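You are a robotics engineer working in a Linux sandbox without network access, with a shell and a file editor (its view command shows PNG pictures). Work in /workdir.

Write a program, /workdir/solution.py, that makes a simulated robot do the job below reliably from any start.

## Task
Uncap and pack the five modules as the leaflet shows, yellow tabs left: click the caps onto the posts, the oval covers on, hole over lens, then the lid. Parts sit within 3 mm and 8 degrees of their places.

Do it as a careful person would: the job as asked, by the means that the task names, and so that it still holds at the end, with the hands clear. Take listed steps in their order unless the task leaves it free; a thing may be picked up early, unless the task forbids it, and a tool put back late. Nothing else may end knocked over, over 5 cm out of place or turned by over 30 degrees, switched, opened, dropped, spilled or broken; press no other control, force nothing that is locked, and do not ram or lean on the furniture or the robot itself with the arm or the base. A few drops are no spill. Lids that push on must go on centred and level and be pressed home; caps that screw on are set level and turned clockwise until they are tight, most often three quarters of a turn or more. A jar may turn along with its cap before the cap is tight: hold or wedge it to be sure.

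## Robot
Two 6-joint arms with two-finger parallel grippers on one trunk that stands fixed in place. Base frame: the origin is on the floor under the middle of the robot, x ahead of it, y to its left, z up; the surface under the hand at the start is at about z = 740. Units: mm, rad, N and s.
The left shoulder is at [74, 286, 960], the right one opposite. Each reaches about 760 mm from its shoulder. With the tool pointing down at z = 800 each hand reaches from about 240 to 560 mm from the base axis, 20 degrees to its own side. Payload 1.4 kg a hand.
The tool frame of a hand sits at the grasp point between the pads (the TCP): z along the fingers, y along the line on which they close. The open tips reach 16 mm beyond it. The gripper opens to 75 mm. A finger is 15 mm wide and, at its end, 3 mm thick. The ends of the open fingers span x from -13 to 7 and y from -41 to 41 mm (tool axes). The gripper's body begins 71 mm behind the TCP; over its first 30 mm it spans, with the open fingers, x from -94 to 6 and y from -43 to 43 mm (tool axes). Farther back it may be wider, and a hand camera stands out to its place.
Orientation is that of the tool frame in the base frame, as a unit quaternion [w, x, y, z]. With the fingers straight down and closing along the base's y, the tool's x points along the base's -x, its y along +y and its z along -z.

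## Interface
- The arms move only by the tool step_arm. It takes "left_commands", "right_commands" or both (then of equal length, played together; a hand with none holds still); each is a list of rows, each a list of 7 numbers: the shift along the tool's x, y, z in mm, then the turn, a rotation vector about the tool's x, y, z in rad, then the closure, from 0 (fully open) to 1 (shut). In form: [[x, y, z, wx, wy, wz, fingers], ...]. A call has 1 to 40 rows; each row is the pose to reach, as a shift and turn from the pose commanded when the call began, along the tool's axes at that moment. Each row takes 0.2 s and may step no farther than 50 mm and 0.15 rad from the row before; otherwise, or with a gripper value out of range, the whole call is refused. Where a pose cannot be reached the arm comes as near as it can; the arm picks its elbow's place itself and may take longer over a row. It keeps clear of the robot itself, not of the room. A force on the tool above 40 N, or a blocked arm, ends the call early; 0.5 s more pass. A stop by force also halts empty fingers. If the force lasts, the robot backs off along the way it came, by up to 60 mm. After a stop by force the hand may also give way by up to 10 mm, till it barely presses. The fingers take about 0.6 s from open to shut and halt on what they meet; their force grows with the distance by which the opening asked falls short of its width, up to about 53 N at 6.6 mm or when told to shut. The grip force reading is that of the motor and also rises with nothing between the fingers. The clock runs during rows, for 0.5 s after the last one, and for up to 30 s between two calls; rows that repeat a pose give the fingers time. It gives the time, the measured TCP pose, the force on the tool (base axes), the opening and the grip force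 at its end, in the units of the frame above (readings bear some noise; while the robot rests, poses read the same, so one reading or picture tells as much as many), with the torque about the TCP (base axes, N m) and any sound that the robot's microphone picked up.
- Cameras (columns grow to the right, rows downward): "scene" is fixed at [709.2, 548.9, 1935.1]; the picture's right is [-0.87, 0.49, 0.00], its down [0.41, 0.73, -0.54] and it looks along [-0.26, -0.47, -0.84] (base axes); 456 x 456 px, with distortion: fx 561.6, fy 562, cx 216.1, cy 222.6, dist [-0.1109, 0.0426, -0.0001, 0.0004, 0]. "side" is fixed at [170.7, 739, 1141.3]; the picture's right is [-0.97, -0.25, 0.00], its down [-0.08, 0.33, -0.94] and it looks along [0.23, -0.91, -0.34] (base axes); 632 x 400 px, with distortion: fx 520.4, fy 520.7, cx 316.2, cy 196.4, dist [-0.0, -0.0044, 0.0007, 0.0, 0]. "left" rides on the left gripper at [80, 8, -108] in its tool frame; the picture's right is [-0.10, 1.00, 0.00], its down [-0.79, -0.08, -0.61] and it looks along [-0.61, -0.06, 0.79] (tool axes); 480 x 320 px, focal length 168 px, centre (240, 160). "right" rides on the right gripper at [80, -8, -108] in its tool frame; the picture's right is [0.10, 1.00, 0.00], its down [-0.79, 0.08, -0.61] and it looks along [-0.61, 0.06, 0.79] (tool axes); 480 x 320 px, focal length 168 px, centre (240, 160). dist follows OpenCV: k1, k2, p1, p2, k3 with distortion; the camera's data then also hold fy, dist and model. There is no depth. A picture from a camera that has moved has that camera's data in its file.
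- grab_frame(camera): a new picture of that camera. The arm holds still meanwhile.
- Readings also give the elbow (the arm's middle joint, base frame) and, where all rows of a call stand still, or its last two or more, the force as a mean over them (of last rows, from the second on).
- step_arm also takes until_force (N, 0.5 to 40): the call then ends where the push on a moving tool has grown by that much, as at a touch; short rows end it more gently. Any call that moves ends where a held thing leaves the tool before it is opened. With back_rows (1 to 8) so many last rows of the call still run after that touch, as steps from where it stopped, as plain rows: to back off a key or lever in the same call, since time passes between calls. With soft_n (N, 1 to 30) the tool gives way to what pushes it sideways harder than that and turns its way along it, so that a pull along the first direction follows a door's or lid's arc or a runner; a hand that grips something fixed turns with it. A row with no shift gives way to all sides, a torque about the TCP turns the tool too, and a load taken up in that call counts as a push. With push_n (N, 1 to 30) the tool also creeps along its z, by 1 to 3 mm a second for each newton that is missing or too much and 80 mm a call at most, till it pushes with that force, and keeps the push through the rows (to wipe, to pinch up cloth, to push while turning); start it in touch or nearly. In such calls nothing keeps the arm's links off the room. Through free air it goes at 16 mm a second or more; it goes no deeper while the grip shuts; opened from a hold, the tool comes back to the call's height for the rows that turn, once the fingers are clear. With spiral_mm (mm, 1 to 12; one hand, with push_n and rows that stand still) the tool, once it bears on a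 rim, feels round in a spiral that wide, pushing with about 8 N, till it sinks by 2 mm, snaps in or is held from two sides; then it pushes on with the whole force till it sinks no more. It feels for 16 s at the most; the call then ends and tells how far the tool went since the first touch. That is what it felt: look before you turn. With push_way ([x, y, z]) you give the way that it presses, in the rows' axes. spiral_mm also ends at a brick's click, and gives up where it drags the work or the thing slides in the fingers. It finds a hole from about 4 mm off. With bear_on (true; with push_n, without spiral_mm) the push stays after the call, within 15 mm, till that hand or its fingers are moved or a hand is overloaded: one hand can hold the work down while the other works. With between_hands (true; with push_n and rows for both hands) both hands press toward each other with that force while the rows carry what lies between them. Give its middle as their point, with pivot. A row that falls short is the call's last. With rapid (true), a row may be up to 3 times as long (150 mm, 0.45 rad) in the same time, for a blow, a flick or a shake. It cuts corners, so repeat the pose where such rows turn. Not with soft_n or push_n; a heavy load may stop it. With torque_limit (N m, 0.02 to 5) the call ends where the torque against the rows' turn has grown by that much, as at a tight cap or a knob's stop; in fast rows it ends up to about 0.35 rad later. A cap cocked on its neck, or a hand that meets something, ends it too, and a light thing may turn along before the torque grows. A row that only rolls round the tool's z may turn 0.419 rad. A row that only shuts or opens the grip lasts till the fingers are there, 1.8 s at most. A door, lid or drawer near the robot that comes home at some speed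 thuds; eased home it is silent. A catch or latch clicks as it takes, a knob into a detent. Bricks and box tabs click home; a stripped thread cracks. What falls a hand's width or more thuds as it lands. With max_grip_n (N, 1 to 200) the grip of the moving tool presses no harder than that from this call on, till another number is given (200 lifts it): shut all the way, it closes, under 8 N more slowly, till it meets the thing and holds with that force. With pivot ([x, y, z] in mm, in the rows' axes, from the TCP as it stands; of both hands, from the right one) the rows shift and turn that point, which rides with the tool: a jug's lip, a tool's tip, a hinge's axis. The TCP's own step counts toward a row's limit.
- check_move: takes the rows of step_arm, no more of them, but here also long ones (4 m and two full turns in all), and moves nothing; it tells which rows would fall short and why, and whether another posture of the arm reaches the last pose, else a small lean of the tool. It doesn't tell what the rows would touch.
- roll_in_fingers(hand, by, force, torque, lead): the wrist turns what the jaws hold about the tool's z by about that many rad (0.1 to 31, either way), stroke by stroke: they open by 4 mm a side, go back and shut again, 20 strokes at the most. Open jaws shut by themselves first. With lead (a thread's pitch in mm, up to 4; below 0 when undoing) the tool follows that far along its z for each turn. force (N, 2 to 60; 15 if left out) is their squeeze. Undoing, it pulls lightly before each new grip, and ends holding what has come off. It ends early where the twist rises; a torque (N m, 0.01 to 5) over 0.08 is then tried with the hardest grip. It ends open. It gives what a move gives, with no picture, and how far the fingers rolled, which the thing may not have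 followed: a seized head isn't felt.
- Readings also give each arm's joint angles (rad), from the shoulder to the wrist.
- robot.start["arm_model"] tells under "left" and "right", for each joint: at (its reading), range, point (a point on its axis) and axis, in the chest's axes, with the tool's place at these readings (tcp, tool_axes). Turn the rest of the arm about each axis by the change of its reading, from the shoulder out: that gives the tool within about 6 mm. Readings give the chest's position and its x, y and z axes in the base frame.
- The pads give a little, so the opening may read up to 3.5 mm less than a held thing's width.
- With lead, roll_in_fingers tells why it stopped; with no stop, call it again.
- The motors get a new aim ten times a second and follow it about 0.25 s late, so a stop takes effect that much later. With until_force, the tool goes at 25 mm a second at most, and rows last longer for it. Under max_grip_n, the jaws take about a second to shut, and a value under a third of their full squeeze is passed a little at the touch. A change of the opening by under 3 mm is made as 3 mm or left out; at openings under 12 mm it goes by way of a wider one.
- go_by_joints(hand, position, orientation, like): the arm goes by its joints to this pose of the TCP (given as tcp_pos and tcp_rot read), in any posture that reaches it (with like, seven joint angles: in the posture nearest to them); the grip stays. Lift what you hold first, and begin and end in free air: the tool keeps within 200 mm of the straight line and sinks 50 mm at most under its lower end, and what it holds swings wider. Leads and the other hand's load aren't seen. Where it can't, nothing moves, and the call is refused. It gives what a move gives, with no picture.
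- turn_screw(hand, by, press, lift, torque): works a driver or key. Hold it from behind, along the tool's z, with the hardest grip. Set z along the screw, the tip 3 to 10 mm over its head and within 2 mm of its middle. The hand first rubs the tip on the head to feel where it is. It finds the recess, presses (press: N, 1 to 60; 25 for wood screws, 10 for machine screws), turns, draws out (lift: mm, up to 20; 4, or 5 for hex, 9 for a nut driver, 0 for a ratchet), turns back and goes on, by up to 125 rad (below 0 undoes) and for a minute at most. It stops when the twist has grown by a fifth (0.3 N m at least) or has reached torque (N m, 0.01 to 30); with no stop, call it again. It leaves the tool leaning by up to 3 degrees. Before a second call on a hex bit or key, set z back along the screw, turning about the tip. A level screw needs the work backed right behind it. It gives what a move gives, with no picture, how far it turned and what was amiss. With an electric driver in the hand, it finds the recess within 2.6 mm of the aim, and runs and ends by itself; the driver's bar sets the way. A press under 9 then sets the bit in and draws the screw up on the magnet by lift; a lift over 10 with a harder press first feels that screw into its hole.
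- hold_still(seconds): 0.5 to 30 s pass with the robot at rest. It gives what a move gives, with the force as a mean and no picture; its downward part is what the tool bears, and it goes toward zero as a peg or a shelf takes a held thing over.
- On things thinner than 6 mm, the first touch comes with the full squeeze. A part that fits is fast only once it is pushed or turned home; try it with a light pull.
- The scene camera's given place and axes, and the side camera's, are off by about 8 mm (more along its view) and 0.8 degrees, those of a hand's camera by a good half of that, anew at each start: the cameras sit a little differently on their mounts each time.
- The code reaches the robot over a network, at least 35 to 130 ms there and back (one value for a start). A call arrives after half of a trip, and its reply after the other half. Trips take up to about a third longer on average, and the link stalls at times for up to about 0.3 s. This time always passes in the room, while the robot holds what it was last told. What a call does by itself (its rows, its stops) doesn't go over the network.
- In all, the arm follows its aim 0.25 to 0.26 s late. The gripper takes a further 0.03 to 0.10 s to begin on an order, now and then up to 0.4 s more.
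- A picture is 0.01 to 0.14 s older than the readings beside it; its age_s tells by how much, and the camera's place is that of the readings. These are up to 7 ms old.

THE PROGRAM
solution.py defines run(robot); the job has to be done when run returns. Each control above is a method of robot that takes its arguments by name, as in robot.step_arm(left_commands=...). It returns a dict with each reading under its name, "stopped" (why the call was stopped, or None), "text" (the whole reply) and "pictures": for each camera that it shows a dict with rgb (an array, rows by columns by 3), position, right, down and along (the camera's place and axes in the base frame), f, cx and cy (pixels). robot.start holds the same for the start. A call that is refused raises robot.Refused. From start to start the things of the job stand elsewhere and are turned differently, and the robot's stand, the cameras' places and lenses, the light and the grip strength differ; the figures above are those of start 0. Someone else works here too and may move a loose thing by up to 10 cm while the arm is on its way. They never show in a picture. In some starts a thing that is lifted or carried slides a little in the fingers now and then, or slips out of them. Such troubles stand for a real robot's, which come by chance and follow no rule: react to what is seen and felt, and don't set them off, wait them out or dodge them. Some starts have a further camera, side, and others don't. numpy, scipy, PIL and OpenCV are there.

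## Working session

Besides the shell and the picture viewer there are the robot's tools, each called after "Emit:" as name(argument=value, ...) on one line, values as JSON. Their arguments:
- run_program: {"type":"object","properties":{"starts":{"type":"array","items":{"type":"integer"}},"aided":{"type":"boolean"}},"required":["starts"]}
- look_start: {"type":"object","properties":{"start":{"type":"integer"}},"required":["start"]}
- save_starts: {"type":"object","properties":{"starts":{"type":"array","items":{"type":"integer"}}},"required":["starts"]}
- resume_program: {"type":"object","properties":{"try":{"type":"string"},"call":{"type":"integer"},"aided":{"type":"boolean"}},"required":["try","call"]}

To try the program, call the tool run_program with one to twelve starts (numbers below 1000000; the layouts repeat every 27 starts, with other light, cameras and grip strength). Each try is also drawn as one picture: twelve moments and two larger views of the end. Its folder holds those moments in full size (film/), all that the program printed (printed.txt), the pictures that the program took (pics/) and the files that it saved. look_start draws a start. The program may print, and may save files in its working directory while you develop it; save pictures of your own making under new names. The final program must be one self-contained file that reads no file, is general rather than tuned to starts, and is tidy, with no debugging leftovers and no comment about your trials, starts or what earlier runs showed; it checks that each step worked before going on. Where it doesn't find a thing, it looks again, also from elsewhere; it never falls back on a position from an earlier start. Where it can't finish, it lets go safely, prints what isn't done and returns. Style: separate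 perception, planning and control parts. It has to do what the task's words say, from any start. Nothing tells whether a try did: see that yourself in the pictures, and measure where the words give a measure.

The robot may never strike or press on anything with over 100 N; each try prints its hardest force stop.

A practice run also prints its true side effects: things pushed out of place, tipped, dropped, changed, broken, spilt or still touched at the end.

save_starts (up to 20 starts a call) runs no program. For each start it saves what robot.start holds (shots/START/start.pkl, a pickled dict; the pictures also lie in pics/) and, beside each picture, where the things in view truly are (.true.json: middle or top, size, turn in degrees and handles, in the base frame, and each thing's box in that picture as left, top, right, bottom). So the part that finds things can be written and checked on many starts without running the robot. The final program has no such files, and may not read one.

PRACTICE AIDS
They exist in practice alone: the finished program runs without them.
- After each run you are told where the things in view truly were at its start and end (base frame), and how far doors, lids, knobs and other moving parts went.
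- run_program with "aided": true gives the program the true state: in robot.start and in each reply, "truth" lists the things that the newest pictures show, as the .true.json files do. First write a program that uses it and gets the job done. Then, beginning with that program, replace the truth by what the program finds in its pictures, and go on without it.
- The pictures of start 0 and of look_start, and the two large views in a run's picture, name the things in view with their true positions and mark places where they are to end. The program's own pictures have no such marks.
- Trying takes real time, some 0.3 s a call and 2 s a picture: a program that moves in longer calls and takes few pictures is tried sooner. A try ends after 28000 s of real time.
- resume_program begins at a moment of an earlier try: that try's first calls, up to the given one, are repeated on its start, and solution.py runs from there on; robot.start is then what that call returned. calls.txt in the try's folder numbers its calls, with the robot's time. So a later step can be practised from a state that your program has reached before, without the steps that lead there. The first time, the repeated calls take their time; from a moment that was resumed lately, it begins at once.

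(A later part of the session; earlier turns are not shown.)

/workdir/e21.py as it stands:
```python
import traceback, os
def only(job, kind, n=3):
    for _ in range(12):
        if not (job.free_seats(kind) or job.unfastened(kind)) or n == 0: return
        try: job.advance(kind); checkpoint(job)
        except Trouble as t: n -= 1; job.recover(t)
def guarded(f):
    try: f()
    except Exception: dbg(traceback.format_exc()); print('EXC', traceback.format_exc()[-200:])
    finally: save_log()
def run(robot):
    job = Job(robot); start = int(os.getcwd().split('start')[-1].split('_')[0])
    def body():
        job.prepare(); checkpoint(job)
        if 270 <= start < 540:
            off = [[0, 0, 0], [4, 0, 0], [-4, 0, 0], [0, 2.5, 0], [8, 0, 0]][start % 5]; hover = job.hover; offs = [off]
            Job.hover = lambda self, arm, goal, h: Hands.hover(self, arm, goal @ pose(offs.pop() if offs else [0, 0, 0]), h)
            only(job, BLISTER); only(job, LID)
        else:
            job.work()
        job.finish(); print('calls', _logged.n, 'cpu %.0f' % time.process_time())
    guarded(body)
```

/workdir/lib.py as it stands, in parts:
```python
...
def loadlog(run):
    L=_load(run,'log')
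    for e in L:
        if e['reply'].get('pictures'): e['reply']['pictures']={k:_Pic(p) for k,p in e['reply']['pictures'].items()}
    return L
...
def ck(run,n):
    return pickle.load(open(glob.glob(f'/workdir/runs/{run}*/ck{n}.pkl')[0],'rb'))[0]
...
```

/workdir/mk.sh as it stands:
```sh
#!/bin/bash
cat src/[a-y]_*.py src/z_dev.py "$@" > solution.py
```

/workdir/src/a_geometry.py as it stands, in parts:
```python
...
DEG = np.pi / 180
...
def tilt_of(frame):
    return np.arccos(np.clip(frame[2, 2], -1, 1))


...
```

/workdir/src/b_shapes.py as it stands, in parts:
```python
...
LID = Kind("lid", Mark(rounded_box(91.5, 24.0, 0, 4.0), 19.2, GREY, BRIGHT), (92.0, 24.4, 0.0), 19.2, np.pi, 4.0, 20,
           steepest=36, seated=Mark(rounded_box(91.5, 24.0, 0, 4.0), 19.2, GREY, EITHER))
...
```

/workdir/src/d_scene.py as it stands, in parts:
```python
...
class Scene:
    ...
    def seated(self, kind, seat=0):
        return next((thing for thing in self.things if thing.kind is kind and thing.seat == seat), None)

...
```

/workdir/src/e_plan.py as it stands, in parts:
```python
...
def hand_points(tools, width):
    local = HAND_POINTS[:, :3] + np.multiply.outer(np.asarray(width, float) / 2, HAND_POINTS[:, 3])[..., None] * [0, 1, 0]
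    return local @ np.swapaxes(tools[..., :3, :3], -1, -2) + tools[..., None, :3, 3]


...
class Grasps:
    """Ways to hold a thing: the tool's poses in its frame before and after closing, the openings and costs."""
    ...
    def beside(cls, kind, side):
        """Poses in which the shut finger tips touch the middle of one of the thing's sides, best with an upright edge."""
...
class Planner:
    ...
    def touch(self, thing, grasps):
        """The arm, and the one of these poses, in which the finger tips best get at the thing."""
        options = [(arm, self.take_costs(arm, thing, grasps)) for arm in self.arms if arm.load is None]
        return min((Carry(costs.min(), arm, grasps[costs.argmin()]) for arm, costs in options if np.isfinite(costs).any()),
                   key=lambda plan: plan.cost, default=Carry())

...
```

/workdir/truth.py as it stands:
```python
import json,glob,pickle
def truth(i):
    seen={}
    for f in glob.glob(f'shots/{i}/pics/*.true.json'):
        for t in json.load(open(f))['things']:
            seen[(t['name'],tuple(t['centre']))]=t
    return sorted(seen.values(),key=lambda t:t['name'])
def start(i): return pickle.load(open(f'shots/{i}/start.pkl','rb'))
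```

```bash
cd /workdir; ./mk.sh e21.py; mkdir -p /tmp/t; cd /tmp/t; python - <<'EOF'
import sys; sys.path.insert(0,'/workdir')
import os; os.chdir('/workdir')
from lib import *
job=ck('046_start281',208); lid=job.scene.seated(LID,0)
for side in ((0,1,0),(0,-1,0),(1,0,0),(-1,0,0)):
    p=job.planner.touch(lid,Grasps.beside(LID,np.array(side)))
    pts=hand_points(p.grasp.grips,0)[:36]
    print(side,p.arm.side,'%.2f'%p.cost,p.grasp.grips[:3,3],p.grasp.grips[:3,0],p.grasp.grips[:3,2],pts.min(0),pts.max(0))
EOF
```

```text
(0, 1, 0) left 0.53 [-1.29 33.44 25.17] [ 0.49 -0.85  0.17] [ 0.09 -0.15 -0.98] [-13.96  24.4    8.2 ] [ 6.12 50.79 24.35]
(0, -1, 0) left 0.41 [  0.  -31.   24.2] [0. 1. 0.] [ 0.  0. -1.] [ -4.6 -49.    8.2] [  4.6 -24.4  22.2]
(1, 0, 0) left 0.48 [100.02   0.1   24.2 ] [-0.87  0.5   0.  ] [ 0.  0. -1.] [ 92.   -12.88   8.2 ] [117.9    7.38  22.2 ]
(-1, 0, 0) right 0.48 [-100.02    0.1    24.2 ] [0.87 0.5  0.  ] [ 0.  0. -1.] [-117.9   -12.88    8.2 ] [-92.     7.38  22.2 ]
```

Emit:
run_program(starts=[284,281,277,283,294,292], aided=true)

```text
start 284: the program ran to its end; ended at 778 s after 372 calls; force stops 0; side effects: none; picture: runs/048_start284/film.png
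truly, at the start (base frame, mm): blister strip middle [300.0, -312.0, 746.0], turned -93.0 degrees; sample module middle [406.0, 343.0, 758.0], turned -43.0 degrees; sample module middle [425.0, 239.0, 758.0], turned -138.0 degrees; sample module middle [357.0, 278.0, 758.0], turned 32.0 degrees; sample module middle [287.0, 316.0, 758.0], turned -98.0 degrees; sample module middle [306.0, 211.0, 758.0], turned 82.0 degrees; round transport cap middle [406.0, 343.0, 765.0], turned -43.0 degrees; oval face cover middle [591.0, -197.0, 745.0], turned 134.0 degrees; round transport cap middle [425.0, 239.0, 765.0], turned -138.0 degrees; oval face cover middle [403.0, -241.0, 753.0], turned -69.0 degrees; round transport cap middle [357.0, 278.0, 765.0], turned 32.0 degrees; oval face cover middle [464.0, -271.0, 753.0], turned 78.0 degrees; round transport cap middle [287.0, 316.0, 765.0], turned -98.0 degrees; oval face cover middle [332.0, -374.0, 745.0], turned -90.0 degrees; round transport cap middle [306.0, 211.0, 765.0], turned 82.0 degrees; oval face cover middle [571.0, -402.0, 745.0], turned 178.0 degrees
truly, at the end (base frame, mm): blister strip middle [345.0, -21.0, 756.0], turned -90.0 degrees; sample module middle [406.0, 343.0, 758.0], turned -43.0 degrees; sample module middle [425.0, 239.0, 758.0], turned -138.0 degrees; sample module middle [357.0, 278.0, 758.0], turned 32.0 degrees; sample module middle [287.0, 316.0, 758.0], turned -98.0 degrees; sample module middle [306.0, 211.0, 758.0], turned 82.0 degrees; round transport cap middle [406.0, 343.0, 765.0], turned -43.0 degrees; oval face cover middle [591.0, -197.0, 745.0], turned 134.0 degrees; round transport cap middle [425.0, 239.0, 765.0], turned -138.0 degrees; oval face cover middle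 [403.0, -241.0, 753.0], turned -69.0 degrees; round transport cap middle [357.0, 278.0, 765.0], turned 32.0 degrees; oval face cover middle [464.0, -271.0, 753.0], turned 78.0 degrees; round transport cap middle [287.0, 316.0, 765.0], turned -98.0 degrees; oval face cover middle [333.0, -375.0, 745.0], turned -92.0 degrees; round transport cap middle [306.0, 211.0, 765.0], turned 82.0 degrees; oval face cover middle [571.0, -402.0, 745.0], turned 178.0 degrees
Not done: 5 caps on the posts, 5 modules in the pockets, 5 covers on the modules
calls 372 cpu 85

start 281: the program ran to its end; ended at 1035 s after 472 calls; force stops 0; side effects: none; picture: runs/048_start281/film.png
truly, at the start (base frame, mm): blister strip middle [338.0, -218.0, 746.0], turned -91.0 degrees; sample module middle [507.0, 408.0, 758.0], turned -56.0 degrees; sample module middle [501.0, 303.0, 758.0], turned -151.0 degrees; sample module middle [444.0, 356.0, 758.0], turned 19.0 degrees; sample module middle [385.0, 409.0, 758.0], turned -111.0 degrees; sample module middle [379.0, 302.0, 758.0], turned 69.0 degrees; round transport cap middle [507.0, 408.0, 765.0], turned -56.0 degrees; oval face cover middle [555.0, -44.0, 745.0], turned 67.0 degrees; round transport cap middle [501.0, 303.0, 765.0], turned -151.0 degrees; oval face cover middle [427.0, -252.0, 753.0], turned -155.0 degrees; round transport cap middle [444.0, 356.0, 765.0], turned 19.0 degrees; oval face cover middle [468.0, -297.0, 753.0], turned 80.0 degrees; round transport cap middle [385.0, 409.0, 765.0], turned -111.0 degrees; oval face cover middle [574.0, -166.0, 745.0], turned 42.0 degrees; round transport cap middle [379.0, 302.0, 765.0], turned 69.0 degrees; oval face cover middle [437.0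, -351.0, 753.0], turned 23.0 degrees
truly, at the end (base frame, mm): blister strip middle [395.0, 31.0, 756.0], turned -90.0 degrees; sample module middle [507.0, 408.0, 758.0], turned -56.0 degrees; sample module middle [501.0, 303.0, 758.0], turned -151.0 degrees; sample module middle [444.0, 356.0, 758.0], turned 19.0 degrees; sample module middle [385.0, 409.0, 758.0], turned -111.0 degrees; sample module middle [379.0, 302.0, 758.0], turned 69.0 degrees; round transport cap middle [507.0, 408.0, 765.0], turned -56.0 degrees; oval face cover middle [555.0, -44.0, 745.0], turned 67.0 degrees; round transport cap middle [501.0, 303.0, 765.0], turned -151.0 degrees; oval face cover middle [427.0, -252.0, 753.0], turned -155.0 degrees; round transport cap middle [444.0, 356.0, 765.0], turned 19.0 degrees; oval face cover middle [468.0, -297.0, 753.0], turned 80.0 degrees; round transport cap middle [385.0, 409.0, 765.0], turned -111.0 degrees; oval face cover middle [574.0, -166.0, 745.0], turned 42.0 degrees; round transport cap middle [379.0, 302.0, 765.0], turned 69.0 degrees; oval face cover middle [437.0, -351.0, 753.0], turned 23.0 degrees
Not done: 5 caps on the posts, 5 modules in the pockets, 5 covers on the modules, the lid on the blister
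calls 472 cpu 77

start 277: the program ran to its end; ended at 1073 s after 479 calls; force stops 0; side effects: none; picture: runs/048_start277/film.png
truly, at the start (base frame, mm): blister strip middle [239.0, -186.0, 746.0], turned -68.0 degrees; sample module middle [361.0, 274.0, 758.0], turned -35.0 degrees; sample module middle [394.0, 175.0, 758.0], turned -130.0 degrees; sample module middle [321.0, 203.0, 758.0], turned 40.0 degrees; sample module middle [247.0, 231.0, 758.0], turned -90.0 degrees; sample module middle [280.0, 129.0, 758.0], turned 90.0 degrees; round transport cap middle [361.0, 274.0, 765.0], turned -35.0 degrees; oval face cover middle [412.0, -300.0, 753.0], turned 29.0 degrees; round transport cap middle [394.0, 175.0, 765.0], turned -130.0 degrees; oval face cover middle [564.0, -189.0, 745.0], turned 15.0 degrees; round transport cap middle [321.0, 203.0, 765.0], turned 40.0 degrees; oval face cover middle [547.0, -270.0, 745.0], turned -172.0 degrees; round transport cap middle [247.0, 231.0, 765.0], turned -90.0 degrees; oval face cover middle [459.0, -431.0, 753.0], turned -18.0 degrees; round transport cap middle [280.0, 129.0, 765.0], turned 90.0 degrees; oval face cover middle [551.0, -520.0, 745.0], turned 99.0 degrees
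truly, at the end (base frame, mm): blister strip middle [345.0, -93.0, 759.0], turned 90.0 degrees; sample module middle [361.0, 274.0, 758.0], turned -35.0 degrees; sample module middle [394.0, 175.0, 758.0], turned -130.0 degrees; sample module middle [321.0, 203.0, 758.0], turned 40.0 degrees; sample module middle [247.0, 231.0, 758.0], turned -90.0 degrees; sample module middle [280.0, 129.0, 758.0], turned 90.0 degrees; round transport cap middle [361.0, 274.0, 765.0], turned -35.0 degrees; oval face cover middle [412.0, -300.0, 753.0], turned 29.0 degrees; round transport cap middle [394.0, 175.0, 765.0], turned -130.0 degrees; oval face cover middle [564.0, -189.0, 745.0], turned 15.0 degrees; round transport cap middle [321.0, 203.0, 765.0], turned 40.0 degrees; oval face cover middle [547.0, -270.0, 745.0], turned -172.0 degrees; round transport cap middle [247.0, 231.0, 765.0], turned -90.0 degrees; oval face cover middle [459.0, -431.0, 753.0], turned -18.0 degrees; round transport cap middle [280.0, 129.0, 765.0], turned 90.0 degrees; oval face cover middle [551.0, -520.0, 745.0], turned 99.0 degrees
Not done: 5 caps on the posts, 5 modules in the pockets, 5 covers on the modules, the lid on the blister
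calls 479 cpu 77

start 283: the program ran to its end; ended at 952 s after 461 calls; force stops 0; side effects: none; picture: runs/048_start283/film.png
truly, at the start (base frame, mm): blister strip middle [403.0, -258.0, 746.0], turned -91.0 degrees; sample module middle [522.0, 357.0, 758.0], turned -81.0 degrees; sample module middle [473.0, 264.0, 758.0], turned -176.0 degrees; sample module middle [443.0, 336.0, 758.0], turned -6.0 degrees; sample module middle [412.0, 409.0, 758.0], turned -136.0 degrees; sample module middle [362.0, 315.0, 758.0], turned 44.0 degrees; round transport cap middle [522.0, 357.0, 765.0], turned -81.0 degrees; oval face cover middle [615.0, -92.0, 745.0], turned -72.0 degrees; round transport cap middle [473.0, 264.0, 765.0], turned -176.0 degrees; oval face cover middle [474.0, -254.0, 753.0], turned 131.0 degrees; round transport cap middle [443.0, 336.0, 765.0], turned -6.0 degrees; oval face cover middle [639.0, -142.0, 745.0], turned 67.0 degrees; round transport cap middle [412.0, 409.0, 765.0], turned -136.0 degrees; oval face cover middle [483.0, -316.0, 753.0], turned -112.0 degrees; round transport cap middle [362.0, 315.0, 765.0], turned 44.0 degrees; oval face cover middle [698.0, -151.0, 745.0], turned 3.0 degrees
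truly, at the end (base frame, mm): blister strip middle [445.0, 31.0, 756.0], turned -90.0 degrees; sample module middle [522.0, 357.0, 758.0], turned -81.0 degrees; sample module middle [473.0, 264.0, 758.0], turned -176.0 degrees; sample module middle [443.0, 336.0, 758.0], turned -6.0 degrees; sample module middle [412.0, 409.0, 758.0], turned -136.0 degrees; sample module middle [362.0, 315.0, 758.0], turned 44.0 degrees; round transport cap middle [522.0, 357.0, 765.0], turned -81.0 degrees; oval face cover middle [615.0, -92.0, 745.0], turned -72.0 degrees; round transport cap middle [473.0, 264.0, 765.0], turned -176.0 degrees; oval face cover middle [474.0, -254.0, 753.0], turned 131.0 degrees; round transport cap middle [443.0, 336.0, 765.0], turned -6.0 degrees; oval face cover middle [639.0, -142.0, 745.0], turned 67.0 degrees; round transport cap middle [412.0, 409.0, 765.0], turned -136.0 degrees; oval face cover middle [483.0, -316.0, 753.0], turned -112.0 degrees; round transport cap middle [362.0, 315.0, 765.0], turned 44.0 degrees; oval face cover middle [698.0, -151.0, 745.0], turned 3.0 degrees
Not done: 5 caps on the posts, 5 modules in the pockets, 5 covers on the modules, the lid on the blister
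calls 461 cpu 78

start 294: the program ran to its end; ended at 1142 s after 544 calls; force stops 0; side effects: none; picture: runs/048_start294/film.png
truly, at the start (base frame, mm): blister strip middle [310.0, -299.0, 746.0], turned -86.0 degrees; sample module middle [412.0, 304.0, 758.0], turned -71.0 degrees; sample module middle [379.0, 205.0, 758.0], turned -166.0 degrees; sample module middle [338.0, 271.0, 758.0], turned 4.0 degrees; sample module middle [295.0, 338.0, 758.0], turned -126.0 degrees; sample module middle [261.0, 236.0, 758.0], turned 54.0 degrees; round transport cap middle [412.0, 304.0, 765.0], turned -71.0 degrees; oval face cover middle [406.0, -262.0, 753.0], turned 169.0 degrees; round transport cap middle [379.0, 205.0, 765.0], turned -166.0 degrees; oval face cover middle [461.0, -327.0, 753.0], turned 99.0 degrees; round transport cap middle [338.0, 271.0, 765.0], turned 4.0 degrees; oval face cover middle [616.0, -304.0, 745.0], turned 54.0 degrees; round transport cap middle [295.0, 338.0, 765.0], turned -126.0 degrees; oval face cover middle [477.0, -455.0, 745.0], turned 40.0 degrees; round transport cap middle [261.0, 236.0, 765.0], turned 54.0 degrees; oval face cover middle [475.0, -400.0, 753.0], turned 17.0 degrees
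truly, at the end (base frame, mm): blister strip middle [345.0, -19.0, 756.0], turned -90.0 degrees; sample module middle [412.0, 304.0, 758.0], turned -71.0 degrees; sample module middle [379.0, 205.0, 758.0], turned -166.0 degrees; sample module middle [338.0, 271.0, 758.0], turned 4.0 degrees; sample module middle [295.0, 338.0, 758.0], turned -126.0 degrees; sample module middle [261.0, 236.0, 758.0], turned 54.0 degrees; round transport cap middle [412.0, 304.0, 765.0], turned -71.0 degrees; oval face cover middle [406.0, -262.0, 753.0], turned 169.0 degrees; round transport cap middle [379.0, 205.0, 765.0], turned -166.0 degrees; oval face cover middle [461.0, -327.0, 753.0], turned 99.0 degrees; round transport cap middle [338.0, 271.0, 765.0], turned 4.0 degrees; oval face cover middle [616.0, -304.0, 745.0], turned 54.0 degrees; round transport cap middle [295.0, 338.0, 765.0], turned -126.0 degrees; oval face cover middle [477.0, -455.0, 745.0], turned 40.0 degrees; round transport cap middle [261.0, 236.0, 765.0], turned 54.0 degrees; oval face cover middle [475.0, -400.0, 753.0], turned 17.0 degrees
Not done: 5 caps on the posts, 5 modules in the pockets, 5 covers on the modules, the lid on the blister
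calls 544 cpu 105

start 292: the program ran to its end; ended at 1068 s after 500 calls; force stops 0; side effects: none; picture: runs/048_start292/film.png
truly, at the start (base frame, mm): blister strip middle [319.0, -33.0, 746.0], turned 85.0 degrees; sample module middle [482.0, 339.0, 758.0], turned -67.0 degrees; sample module middle [457.0, 237.0, 758.0], turned -162.0 degrees; sample module middle [411.0, 300.0, 758.0], turned 8.0 degrees; sample module middle [363.0, 363.0, 758.0], turned -122.0 degrees; sample module middle [337.0, 259.0, 758.0], turned 58.0 degrees; round transport cap middle [482.0, 339.0, 765.0], turned -67.0 degrees; oval face cover middle [564.0, -163.0, 745.0], turned -27.0 degrees; round transport cap middle [457.0, 237.0, 765.0], turned -162.0 degrees; oval face cover middle [478.0, -244.0, 753.0], turned -82.0 degrees; round transport cap middle [411.0, 300.0, 765.0], turned 8.0 degrees; oval face cover middle [547.0, -286.0, 753.0], turned 116.0 degrees; round transport cap middle [363.0, 363.0, 765.0], turned -122.0 degrees; oval face cover middle [482.0, -317.0, 753.0], turned -27.0 degrees; round transport cap middle [337.0, 259.0, 765.0], turned 58.0 degrees; oval face cover middle [502.0, -400.0, 753.0], turned -149.0 degrees
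truly, at the end (base frame, mm): blister strip middle [445.0, -25.0, 758.0], turned 90.0 degrees; sample module middle [482.0, 339.0, 758.0], turned -67.0 degrees; sample module middle [457.0, 237.0, 758.0], turned -162.0 degrees; sample module middle [411.0, 300.0, 758.0], turned 8.0 degrees; sample module middle [363.0, 363.0, 758.0], turned -122.0 degrees; sample module middle [337.0, 259.0, 758.0], turned 58.0 degrees; round transport cap middle [482.0, 339.0, 765.0], turned -67.0 degrees; oval face cover middle [564.0, -163.0, 745.0], turned -27.0 degrees; round transport cap middle [457.0, 237.0, 765.0], turned -162.0 degrees; oval face cover middle [478.0, -244.0, 753.0], turned -82.0 degrees; round transport cap middle [411.0, 300.0, 765.0], turned 8.0 degrees; oval face cover middle [547.0, -286.0, 753.0], turned 116.0 degrees; round transport cap middle [363.0, 363.0, 765.0], turned -122.0 degrees; oval face cover middle [482.0, -317.0, 753.0], turned -27.0 degrees; round transport cap middle [337.0, 259.0, 765.0], turned 58.0 degrees; oval face cover middle [502.0, -400.0, 753.0], turned -149.0 degrees
Not done: 5 caps on the posts, 5 modules in the pockets, 5 covers on the modules, the lid on the blister
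calls 500 cpu 78
```

```bash
cd /workdir; for s in 284 281 277 283 292; do echo == $s; awk '/gauged/{f=1} f' runs/048_start$s/dev.txt | grep -v "plate\|checkp" | head -42 | cut -c1-150; done
```

```text
== 284
    gauged [ 0.4  -0.07  2.12 -0.3   0.88  0.16]
    hovers [-0.31  0.07  8.11  0.04  0.17  0.07]
    139 inspect True 758.6 lid [345.2 -21.2 755.5] yaw -91  
  touch right cost 0.5 [ 345.03 -120.41  779.69] [-0.5   0.86  0.  ] [ 0.  0. -1.]
    coaxed [1 0 0] [-0.4  -0.32 -0.24] [-2.4 -1.6  0.3]
  touch left cost 0.5 [344.38  79.62 779.69] [-0.5  -0.87  0.  ] [ 0.  0. -1.]
    coaxed [-1  0  0] [ 1.6  -1.81 -0.57] [-2.4  2.   1.2]
  touch left cost 0.0 [344.8  -20.39 790.69] [-0.  1.  0.] [ 0.  0. -1.]
    push 6 [ 0.6 -0.4  9.1] [344.87 -22.21 787.22] 0.0
    push 10 [ 0.8  0.2 13.3] [344.64 -22.06 786.86] 0.0
    push 15 [ 0.4 -0.8 18. ] [344.37 -22.03 786.  ] 0.0
    push 19 [ 1.  -0.7 21.4] [343.95 -22.01 785.42] 0.0
  touch right cost 0.4 [375.8  -20.29 779.69] [-1. -0.  0.] [ 0.  0. -1.]
    coaxed [0 1 0] [-0.41 -1.14  0.85] [ 5.5  3.3 -0.7]
  touch left cost 0.5 [312.39 -20.4  779.69] [0.86 0.5  0.  ] [ 0.  0. -1.]
    coaxed [ 0 -1  0] [-1.59 -0.48 -0.64] [-3.2  3.8  0.1]
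  touch right cost 0.5 [ 345.03 -120.41  779.69] [-0.5   0.86  0.  ] [ 0.  0. -1.]
    coaxed [1 0 0] [-1.59 -1.45  0.27] [-2.4 -2.8 -0.3]
    push 2 [-2.8 -3.   0.9] [ 344.02 -118.1   779.97] 0.0
    push 3 [-3.1 -4.7  1.1] [ 343.95 -117.69  780.02] 0.0
  touch left cost 0.5 [344.38  79.62 779.69] [-0.5  -0.87  0.  ] [ 0.  0. -1.]
    coaxed [-1  0  0] [ 0.93 -3.08 -1.4 ] [-3.8  2.6  0.6]
    push 2 [-4.   4.7  1.4] [341.89  76.96 778.49] 0.0
    push 3 [-4.3  4.3 -0.4] [342.58  75.86 779.56] 0.0
  touch left cost 0.0 [344.8  -20.39 790.69] [-0.  1.  0.] [ 0.  0. -1.]
    push 7 [-1.3  1.4  8.5] [346.54 -21.35 787.5 ] 0.0
    push 12 [ 2.2 -3.9 16.7] [345.62 -21.41 786.43] 0.0
    push 18 [ 2.2 -2.5 20.8] [345.06 -20.74 785.24] 0.0
    push 22 [ 0.5  0.  24.9] [344.96 -20.53 784.51] 0.0
  touch right cost 0.4 [375.8  -20.29 779.69] [-1. -0.  0.] [ 0.  0. -1.]
    coaxed [0 1 0] [-1.08  0.42  0.82] [ 5.1  4.1 -1.6]
  touch left cost 0.5 [312.39 -20.4  779.69] [0.86 0.5  0.  ] [ 0.  0. -1.]
    coaxed [ 0 -1  0] [-2.31  0.55 -0.99] [-3.   4.9  0.8]
  touch right cost 0.5 [ 345.03 -120.41  779.69] [-0.5   0.86  0.  ] [ 0.  0. -1.]
    coaxed [1 0 0] [-1.38 -0.64 -0.91] [-3.2 -2.5  1.1]
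    push 3 [-3.3 -5.   1.4] [ 344.57 -117.66  779.17] 0.0
    push 6 [-3.8 -7.6  1.6] [ 344.9  -116.63  779.29] 0.0
  touch left cost 0.5 [344.38  79.62 779.69] [-0.5  -0.87  0.  ] [ 0.  0. -1.]
    coaxed [-1  0  0] [ 1.2  -1.95 -0.83] [-3.7  2.5  1.3]
    push 3 [-3.2  5.5  0.7] [343.67  76.51 779.48] 0.0
    push 6 [-1.4  7.4  1.4] [342.72  74.92 779.74] 0.0
  touch left cost 0.0 [344.8  -20.39 790.69] [-0.  1.  0.] [ 0.  0. -1.]
== 281
    gauged [-1.1   0.09  1.81 -0.06 -0.4   0.1 ]
    hovers [ 0.13 -0.21  7.89  0.04 -0.05 -0.01]
    110 inspect True 757.8 lid [394.9  32.9 755.7] yaw 89  
  touch left cost 0.5 [394.56 129.51 779.69] [-0.5  -0.87  0.  ] [ 0.  0. -1.]
    coaxed [1 0 0] [1.83 1.08 0.6 ] [-2.3  2.9  1.6]
  touch right cost 0.5 [394.17 -70.52 779.69] [-0.5   0.87  0.  ] [ 0.  0. -1.]
    coaxed [-1  0  0] [ 1.85 -0.74 -0.33] [-2.4 -1.9  1.2]
  touch left cost 0.0 [394.46  29.49 790.69] [0.71 0.71 0.  ] [ 0.  0. -1.]
    push 6 [-1.2 -0.5  8.3] [393.52  28.71 789.65] 0.0
    push 10 [-1.2 -1.1 12.2] [392.94  30.15 787.77] 0.0
    push 15 [-0.4 -2.3 16.9] [392.73  30.41 786.24] 0.0
    push 19 [-0.9 -1.5 20.9] [392.34  30.38 784.98] 0.0
  touch left cost 0.5 [361.03  28.27 780.66] [0.85 0.49 0.17] [ 0.15  0.09 -0.98]
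    coaxed [0 1 0] [ 0.46 -0.09 -0.44] [-4.   2.8  1.6]
  touch left cost 0.4 [425.46  29.43 779.69] [-1.  0.  0.] [ 0.  0. -1.]
    coaxed [ 0 -1  0] [ 0.23 -0.43 -0.88] [ 6.1 -3.4 -1.5]
  touch left cost 0.5 [394.56 129.51 779.69] [-0.5  -0.87  0.  ] [ 0.  0. -1.]
    coaxed [1 0 0] [3.23 1.07 0.4 ] [-2.3  3.3  0.5]
    push 1 [-2.1  4.7  0.9] [393.8  132.21 780.36] 0.0
    push 3 [-2.1  5.4  0.7] [393.85 131.98 780.4 ] 0.0
  touch right cost 0.5 [394.17 -70.52 779.69] [-0.5   0.87  0.  ] [ 0.  0. -1.]
    coaxed [-1  0  0] [ 2.35 -1.16  0.35] [-2.  -2.6  0.9]
    push 1 [-4.3 -2.6  0.4] [396.15 -65.5  781.15] 0.0
    push 3 [-2.3 -1.4  1.6] [395.46 -61.82 782.13] 0.0
  touch left cost 0.0 [394.46  29.49 790.69] [0.71 0.71 0.  ] [ 0.  0. -1.]
    push 7 [ 1.2 -1.4  8.2] [394.41  27.73 787.77] 0.0
    push 12 [-0.3  0.7 12.7] [393.61  27.59 786.36] 0.0
    push 18 [-0.2 -1.2 18.1] [392.72  27.25 785.21] 0.0
    push 22 [-0.8 -0.3 23.1] [391.13  28.49 783.46] 0.0
  touch left cost 0.5 [361.03  28.27 780.66] [0.85 0.49 0.17] [ 0.15  0.09 -0.98]
    coaxed [0 1 0] [ 0.78 -0.35 -0.19] [-3.8  4.1  1.3]
  touch left cost 0.4 [425.46  29.43 779.69] [-1.  0.  0.] [ 0.  0. -1.]
    coaxed [ 0 -1  0] [ 0.15 -0.3  -1.37] [ 5.7 -3.7 -1.5]
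  touch left cost 0.5 [394.56 129.51 779.69] [-0.5  -0.87  0.  ] [ 0.  0. -1.]
    coaxed [1 0 0] [3.59 1.76 0.22] [-3.7  5.3  1.1]
    push 3 [-1.8  7.3  1.5] [393.14 131.84 780.29] 0.0
    push 6 [-2.9  9.5  1.2] [393.22 131.   780.45] 0.0
  touch right cost 0.5 [394.17 -70.52 779.69] [-0.5   0.87  0.  ] [ 0.  0. -1.]
    coaxed [-1  0  0] [ 1.59 -2.02 -0.21] [-4.2 -1.9  0.7]
    push 3 [-2.8 -2.6  1.1] [394.08 -62.01 780.76] 0.0
    push 6 [-2.7 -6.5  0.9] [394.   -59.86 781.47] 0.0
  touch left cost 0.0 [394.46  29.49 790.69] [0.71 0.71 0.  ] [ 0.  0. -1.]
== 277
    gauged [-10.88   0.03   0.14   0.21  -0.67  -0.04]
    hovers [-0.11  0.07  7.75 -0.02 -0.15 -0.14]
    112 inspect True 758.4 lid [345.5 -67.8 755.5] yaw 90  
  touch right cost 0.3 [344.56  28.95 779.68] [ 0. -1.  0.] [ 0.  0. -1.]
    coaxed [1 0 0] [-0.8   1.06 -1.01] [ 3.9  6.1 -1.1]
  touch right cost 0.4 [ 344.55 -169.22  779.68] [-0.26  0.97  0.  ] [ 0.  0. -1.]
    coaxed [-1  0  0] [-2.46  0.25  0.74] [-1.9 -4.1  1. ]
  touch left cost 0.0 [344.58 -69.65 790.68] [0.87 0.5  0.  ] [ 0.  0. -1.]
    push 6 [-0.7 -1.6  8.7] [341.82 -67.85 787.68] 0.0
    push 10 [-2.3  2.3 13.5] [340.55 -67.63 786.27] 0.0
    push 15 [-1.2 -2.6 17.5] [340.23 -67.96 785.28] 0.0
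    push 19 [-1.3 -0.9 22.1] [339.47 -67.49 784.05] 0.0
  touch left cost 0.5 [312.16 -69.56 779.68] [0.87 0.5  0.  ] [ 0.  0. -1.]
    coaxed [0 1 0] [ 0.74 -0.49 -0.53] [-3.4  4.2  0.1]
  touch right cost 0.4 [375.58 -69.65 779.68] [-1. -0.  0.] [ 0.  0. -1.]
    coaxed [ 0 -1  0] [-1.25 -0.35 -0.54] [ 5.3  2.2 -1.6]
  touch right cost 0.3 [344.56  28.95 779.68] [ 0. -1.  0.] [ 0.  0. -1.]
    coaxed [1 0 0] [-1.17  0.05 -0.82] [ 3.8  5.4 -1.6]
    push 2 [ 1.3  4.1 -1.2] [345.1   23.36 779.01] 0.0
    push 3 [ 2.4  4.  -0.6] [346.71  16.31 779.39] 0.0
  touch right cost 0.4 [ 344.55 -169.22  779.68] [-0.26  0.97  0.  ] [ 0.  0. -1.]
    coaxed [-1  0  0] [-2.94  0.77  0.84] [-2.9 -4.7  0.5]
    push 2 [-2.7 -5.2  1.1] [ 343.77 -171.81  780.53] 0.0
    push 3 [-2.1 -6.2  0.4] [ 343.93 -171.48  780.65] 0.0
  touch left cost 0.0 [344.58 -69.65 790.68] [0.87 0.5  0.  ] [ 0.  0. -1.]
    push 7 [ 0.7 -3.  10.8] [342.86 -70.46 787.2 ] 0.0
    push 12 [ 0.2 -3.3 16.7] [342.04 -70.26 785.46] 0.0
    push 18 [-0.1 -1.7 20.1] [340.44 -69.07 783.38] 0.0
    push 22 [-0.5 -2.6 23.4] [339.21 -68.21 781.95] 0.0
  touch left cost 0.5 [312.16 -69.56 779.68] [0.87 0.5  0.  ] [ 0.  0. -1.]
    coaxed [0 1 0] [ 0.11 -0.37 -0.84] [-3.7  4.4  0.5]
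  touch right cost 0.4 [375.58 -69.65 779.68] [-1. -0.  0.] [ 0.  0. -1.]
    coaxed [ 0 -1  0] [ 0.45  0.34 -0.44] [ 5.5  2.7 -1.6]
  touch right cost 0.3 [344.56  28.95 779.68] [ 0. -1.  0.] [ 0.  0. -1.]
    coaxed [1 0 0] [-0.48  1.26 -0.94] [ 3.   6.1 -2.2]
    push 3 [ 2.3  5.1 -2. ] [341.56  18.3  777.49] 0.0
    push 6 [ 1.8  4.1 -1.2] [339.31  -0.48 778.54] 0.0
  touch right cost 0.4 [ 344.55 -169.22  779.68] [-0.26  0.97  0.  ] [ 0.  0. -1.]
    coaxed [-1  0  0] [-6.19  0.68  5.47] [-3.3 -4.7  8.8]
    push 3 [-3.2 -3.1  4.6] [ 343.67 -161.96  785.04] 0.0
    push 6 [-2.9 -1.7  1.4] [ 348.66 -141.88  787.46] 0.0
  touch left cost 0.0 [344.58 -69.65 790.68] [0.87 0.5  0.  ] [ 0.  0. -1.]
== 283
== 292
    gauged [ 1.51  0.05  0.47 -0.3  -0.21 -0.05]
    hovers [ 0.    0.34  8.41  0.12 -0.07  0.2 ]
    130 inspect True 757.9 lid [445.1 -20.8 755.4] yaw 89  
  touch left cost 0.5 [444.02  79.67 779.69] [-0.5  -0.87  0.  ] [ 0.  0. -1.]
    coaxed [1 0 0] [-1.12  1.49 -1.4 ] [-5.1  3.3  0.4]
  touch right cost 0.5 [ 445.11 -120.35  779.69] [-0.5   0.86  0.  ] [ 0.  0. -1.]
    coaxed [-1  0  0] [-0.25  1.15  0.18] [-3.9 -4.   0. ]
  touch left cost 0.0 [444.67 -20.34 790.69] [0.7  0.71 0.  ] [ 0.  0. -1.]
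    push 6 [-0.3 -1.6  3.8] [444.01 -20.62 787.98] 0.0
    push 10 [-0.9 -1.5 14.7] [443.23 -19.74 785.48] 0.0
    push 15 [-0.5 -1.6 16.8] [442.73 -19.41 784.3 ] 0.0
    push 19 [-0.9 -2.5 21. ] [441.63 -18.64 782.39] 0.0
  touch right cost 0.6 [412.03 -18.69 780.66] [ 0.7  -0.69  0.17] [ 0.12 -0.12 -0.98]
    coaxed [0 1 0] [-0.44 -0.82 -0.63] [-4.3 -4.   0.8]
  touch left cost 1.0 [476.46 -17.93 780.66] [-0.49 -0.86  0.17] [-0.09 -0.15 -0.98]
    coaxed [ 0 -1  0] [ 1.49 -0.13 -0.15] [ 7.3 -2.9 -1.1]
  touch left cost 0.5 [444.02  79.67 779.69] [-0.5  -0.87  0.  ] [ 0.  0. -1.]
    coaxed [1 0 0] [-0.49  1.47 -1.5 ] [-4.9  2.8  0.5]
    push 2 [-2.9  3.   0.7] [444.97  74.9  779.07] 0.0
    push 3 [-4.9  4.2  1.3] [445.32  72.21 779.86] 0.0
  touch right cost 0.5 [ 445.11 -120.35  779.69] [-0.5   0.86  0.  ] [ 0.  0. -1.]
    coaxed [-1  0  0] [-1.76  0.84  0.36] [-4.  -4.   0.5]
    push 2 [-3.3 -5.2  1.8] [ 444.42 -121.56  780.08] 0.0
    push 3 [-4.8 -5.9  0.8] [ 444.57 -121.06  780.25] 0.0
  touch left cost 0.0 [444.67 -20.34 790.69] [0.7  0.71 0.  ] [ 0.  0. -1.]
    push 7 [-0.6 -1.7  9.7] [439.47 -19.54 786.58] 0.0
    push 12 [-0.3 -1.6 16.6] [438.65 -19.82 784.78] 0.0
    push 18 [-1.9 -3.2 21.1] [437.24 -18.97 782.57] 0.0
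    push 22 [-1.  -4.2 22.3] [436.08 -18.22 781.32] 0.0
  touch right cost 0.6 [412.03 -18.69 780.66] [ 0.7  -0.69  0.17] [ 0.12 -0.12 -0.98]
    coaxed [0 1 0] [-1.67 -0.53 -0.63] [-4.1 -2.7  0.9]
  touch left cost 1.0 [476.46 -17.93 780.66] [-0.49 -0.86  0.17] [-0.09 -0.15 -0.98]
    coaxed [ 0 -1  0] [ 0.37 -0.19  0.79] [ 8.9 -4.  -1.1]
  touch left cost 0.5 [444.02  79.67 779.69] [-0.5  -0.87  0.  ] [ 0.  0. -1.]
    coaxed [1 0 0] [-2.4   0.56  0.17] [-4.4  2.7  0.6]
    push 3 [-2.9  3.6  0.5] [444.02  71.49 782.19] 0.0
    push 6 [-2.5  4.5  0.6] [443.49  67.56 782.95] 0.0
  touch right cost 0.5 [ 445.11 -120.35  779.69] [-0.5   0.86  0.  ] [ 0.  0. -1.]
    coaxed [-1  0  0] [-1.17  0.74  0.54] [-3.2 -4.  -0.4]
    push 3 [-4.7 -7.3 -0.6] [ 444.56 -120.74  780.41] 0.0
    push 6 [-3.9 -9.2  1. ] [ 444.27 -119.56  780.61] 0.0
  touch left cost 0.0 [444.67 -20.34 790.69] [0.7  0.71 0.  ] [ 0.  0. -1.]
```

```bash
cd /workdir; tail -32 runs/048_start284/dev.txt | grep -v "plate\|checkp"| cut -c1-150; tail -25 runs/048_start283/dev.txt | cut -c1-150; cat > s3.py <<'EOF'
from lib import *
import sys,re
for run in ['044_start10','044_start13','044_start20','045_start0','045_start1','045_start11','045_start12','045_start14','045_start16','045_start2','046_start277','046_start280','046_start281','046_start284','046_start294','048_start277','048_start281','048_start284','048_start292']:
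    ns=[int(l.split()[0]) for l in open(f'runs/{run}/dev.txt') if 'inspect' in l and ' lid ' in l]
    L=[e for e in loadlog(run) if e['n']>ns[0] and e['name']=='step_arm']
    for e in L:
        side=[k for k in e['args'] if k.endswith('commands')][0][:-9]; F=e['reply'][side+'_force']
        if F[2]>7:
            T=e['arms'][side]['tool']; low=hand_points(T,0)[:,2].min()
            print(run,e['n'],side,'F %.1f z %.1f low %.1f zero %.1f lean %.0f'%(F[2],T[2,3],low,low+F[2]*.25,180-tilt_of(T)/DEG),T[:3,0],T[:2,3]); break
EOF
python s3.py
```

```text
  touch left cost 1.1 [346.22  77.63 779.23] [-0.49 -0.85  0.17] [-0.09 -0.15 -0.98]
    coaxed [-1  0  0] [-1.29 -1.38 -0.58] [-2.7  4.1  1. ]
    push 2 [-2.3  4.7  0.9] [344.58  78.36 778.77] 0.0
    push 3 [-1.7  4.5  0.7] [345.63  76.99 779.95] 0.0
  touch left cost 0.0 [345.13 -23.41 789.26] [-0.  1.  0.] [ 0.  0. -1.]
    push 7 [ 0.8 -0.8  9.1] [344.86 -24.35 787.3 ] 0.0
    push 12 [ 0.3 -0.9 14.9] [344.2  -24.33 786.38] 0.0
    push 18 [ 0.3 -0.5 20. ] [343.98 -24.03 785.43] 0.0
    push 22 [ 0.5  0.  25.4] [342.91 -22.64 783.94] 0.0
  touch left cost 0.5 [377.09 -23.4  778.26] [-0.97 -0.26  0.  ] [ 0.  0. -1.]
    coaxed [0 1 0] [-0.2  -0.41 -2.09] [ 6.3 -4.  -0.9]
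  touch right cost 0.7 [312.71 -23.57 778.26] [ 0.87 -0.5   0.  ] [ 0.  0. -1.]
    coaxed [ 0 -1  0] [ 2.41  0.57 -2.41] [-3.1 -2.3  0.9]
  touch right cost 0.4 [ 345.23 -123.42  778.26] [-0.5   0.87  0.  ] [ 0.  0. -1.]
    coaxed [1 0 0] [-1.12 -1.83 -1.34] [-2.7 -1.8  0.5]
    push 3 [-3.5 -6.   1.5] [ 342.66 -117.4   778.19] 0.0
    push 6 [-1.8 -8.3  1.7] [ 342.94 -116.72  778.35] 0.0
   # 351 step_arm None ['heard: snap']
  touch left cost 1.1 [346.22  77.63 779.23] [-0.49 -0.85  0.17] [-0.09 -0.15 -0.98]
    coaxed [-1  0  0] [-1.14 -1.87 -0.32] [-2.2  2.6  0.6]
    push 3 [-2.3  5.3  0.3] [344.38  77.95 779.11] 0.0
    push 6 [-1.9  7.4  1.3] [344.33  77.03 779.44] 0.0
  touch left cost 0.0 [345.13 -23.41 789.26] [-0.  1.  0.] [ 0.  0. -1.]
    push 8 [-1.2 -0.3 10.3] [344.23 -24.11 787.08] 0.0
    push 14 [-0.2 -1.8 17.7] [344.26 -24.13 786.37] 0.0
    push 20 [ 0.3 -0.7 22.2] [343.77 -24.2  785.61] 0.0
    push 25 [ 0.3 -1.3 26.3] [342.48 -22.54 784.16] 0.0
    push 18 [ 0.  -2.8 18.6] [434.4   32.43 783.98] 0.0
    push 22 [-2.1 -0.4 21.6] [433.89  32.47 783.18] 0.0
checkpoint 416 cpu 76
  touch left cost 0.6 [406.36  31.18 783.41] [0.7  0.69 0.17] [ 0.12  0.12 -0.98]
    coaxed [0 1 0] [-0.77 -0.02 -1.29] [-3.7  3.5  0.9]
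  touch left cost 0.7 [471.32  32.16 782.44] [-0.71 -0.7   0.  ] [ 0.  0. -1.]
    coaxed [ 0 -1  0] [ 0.01 -4.47 -4.33] [ 8.8 -2.1 -2.3]
  touch left cost 0.2 [440.03 132.21 782.44] [-0.27 -0.96  0.  ] [ 0.  0. -1.]
    coaxed [1 0 0] [ 1.8   1.48 -0.77] [-4.7  3.   0.9]
    push 3 [-2.8  6.   0.6] [438.55 132.45 781.97] 0.0
    push 6 [-4.9  9.   0.5] [438.85 131.25 782.75] 0.0
  touch right cost 0.4 [437.82 -67.36 782.44] [-0.49  0.87  0.  ] [ 0.  0. -1.]
    coaxed [-1  0  0] [ 1.63  2.12 -0.94] [-4.8 -3.5  0.3]
    push 3 [-5.4 -4.3  1.1] [435.66 -61.17 782.8 ] 0.0
    push 6 [-4.  -7.5  0.9] [434.76 -59.35 782.95] 0.0
  touch left cost 0.0 [439.    32.65 793.44] [0.51 0.86 0.  ] [ 0.  0. -1.]
    plate 161 0.98 [-0.2  -0.09 -0.03]
    push 8 [-1.   0.1  7.6] [436.03  32.83 786.91] 0.0
    push 14 [-0.5 -1.1 14.4] [435.58  32.73 785.19] 0.0
    push 20 [-1.5 -1.8 20.7] [434.91  32.51 783.37] 0.0
    push 25 [-0.2 -1.4 23. ] [433.35  33.9  781.72] 0.0
    plate 153 0.85 [-0.06 -0.16  0.04]
    460 inspect True 761.6 lid [439.4  32.5 757.7] yaw 89  
TROUBLE the lid does not click home
checkpoint 460 cpu 78
044_start10 1253 right F 12.9 z 790.8 low 774.8 zero 778.0 lean 0 [-0.5   0.87 -0.01] [444.09 -71.97]
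044_start13 1687 left F 12.3 z 791.3 low 775.3 zero 778.3 lean 1 [0.5  0.87 0.  ] [443.25  31.65]
044_start20 1303 left F 11.1 z 792.6 low 776.6 zero 779.3 lean 0 [ 0.71  0.7  -0.  ] [394.22  27.1 ]
045_start0 1419 right F 11.6 z 793.4 low 777.4 zero 780.3 lean 0 [-0.51  0.86  0.  ] [ 395.35 -120.53]
045_start1 1368 right F 12.8 z 791.2 low 775.2 zero 778.4 lean 0 [-0.5   0.86  0.  ] [ 393.14 -119.81]
045_start11 1479 left F 13.0 z 791.5 low 775.4 zero 778.7 lean 0 [ 0.71  0.71 -0.  ] [393.88  29.65]
045_start12 988 left F 11.9 z 792.7 low 776.6 zero 779.6 lean 1 [ 0.5   0.86 -0.  ] [393.26  81.04]
045_start14 1172 left F 12.5 z 792.5 low 776.5 zero 779.6 lean 0 [ 0.71  0.71 -0.  ] [343.68 -20.64]
045_start16 1114 left F 13.4 z 790.9 low 774.9 zero 778.3 lean 1 [ 0.71  0.7  -0.  ] [391.99 -17.33]
045_start2 1362 left F 10.1 z 791.6 low 775.5 zero 778.1 lean 0 [-0.97 -0.26  0.01] [391.3  -20.36]
046_start277 185 left F 11.3 z 792.6 low 776.6 zero 779.4 lean 0 [ 0.87  0.5  -0.  ] [342.98 -69.18]
046_start280 114 right F 8.8 z 792.2 low 776.2 zero 778.4 lean 0 [-0.49  0.87  0.  ] [445.65 -71.45]
046_start281 142 left F 10.9 z 787.3 low 771.3 zero 774.0 lean 0 [0.71 0.71 0.  ] [395.12  29.64]
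046_start284 138 left F 7.3 z 789.4 low 773.4 zero 775.2 lean 0 [-0.01  1.   -0.  ] [343.99 -20.73]
046_start294 237 left F 9.9 z 790.0 low 774.0 zero 776.5 lean 0 [0.01 1.   0.  ] [344.07 -19.59]
048_start277 132 left F 8.7 z 787.7 low 771.6 zero 773.8 lean 1 [ 0.87  0.5  -0.  ] [341.82 -67.85]
048_start281 131 left F 8.3 z 789.7 low 773.6 zero 775.7 lean 0 [ 0.71  0.7  -0.  ] [393.52  28.71]
048_start284 158 left F 9.1 z 787.2 low 771.2 zero 773.5 lean 0 [-0.  1. -0.] [344.88 -22.21]
048_start292 152 left F 14.7 z 785.5 low 769.5 zero 773.1 lean 1 [0.71 0.71 0.  ] [443.23 -19.74]
```

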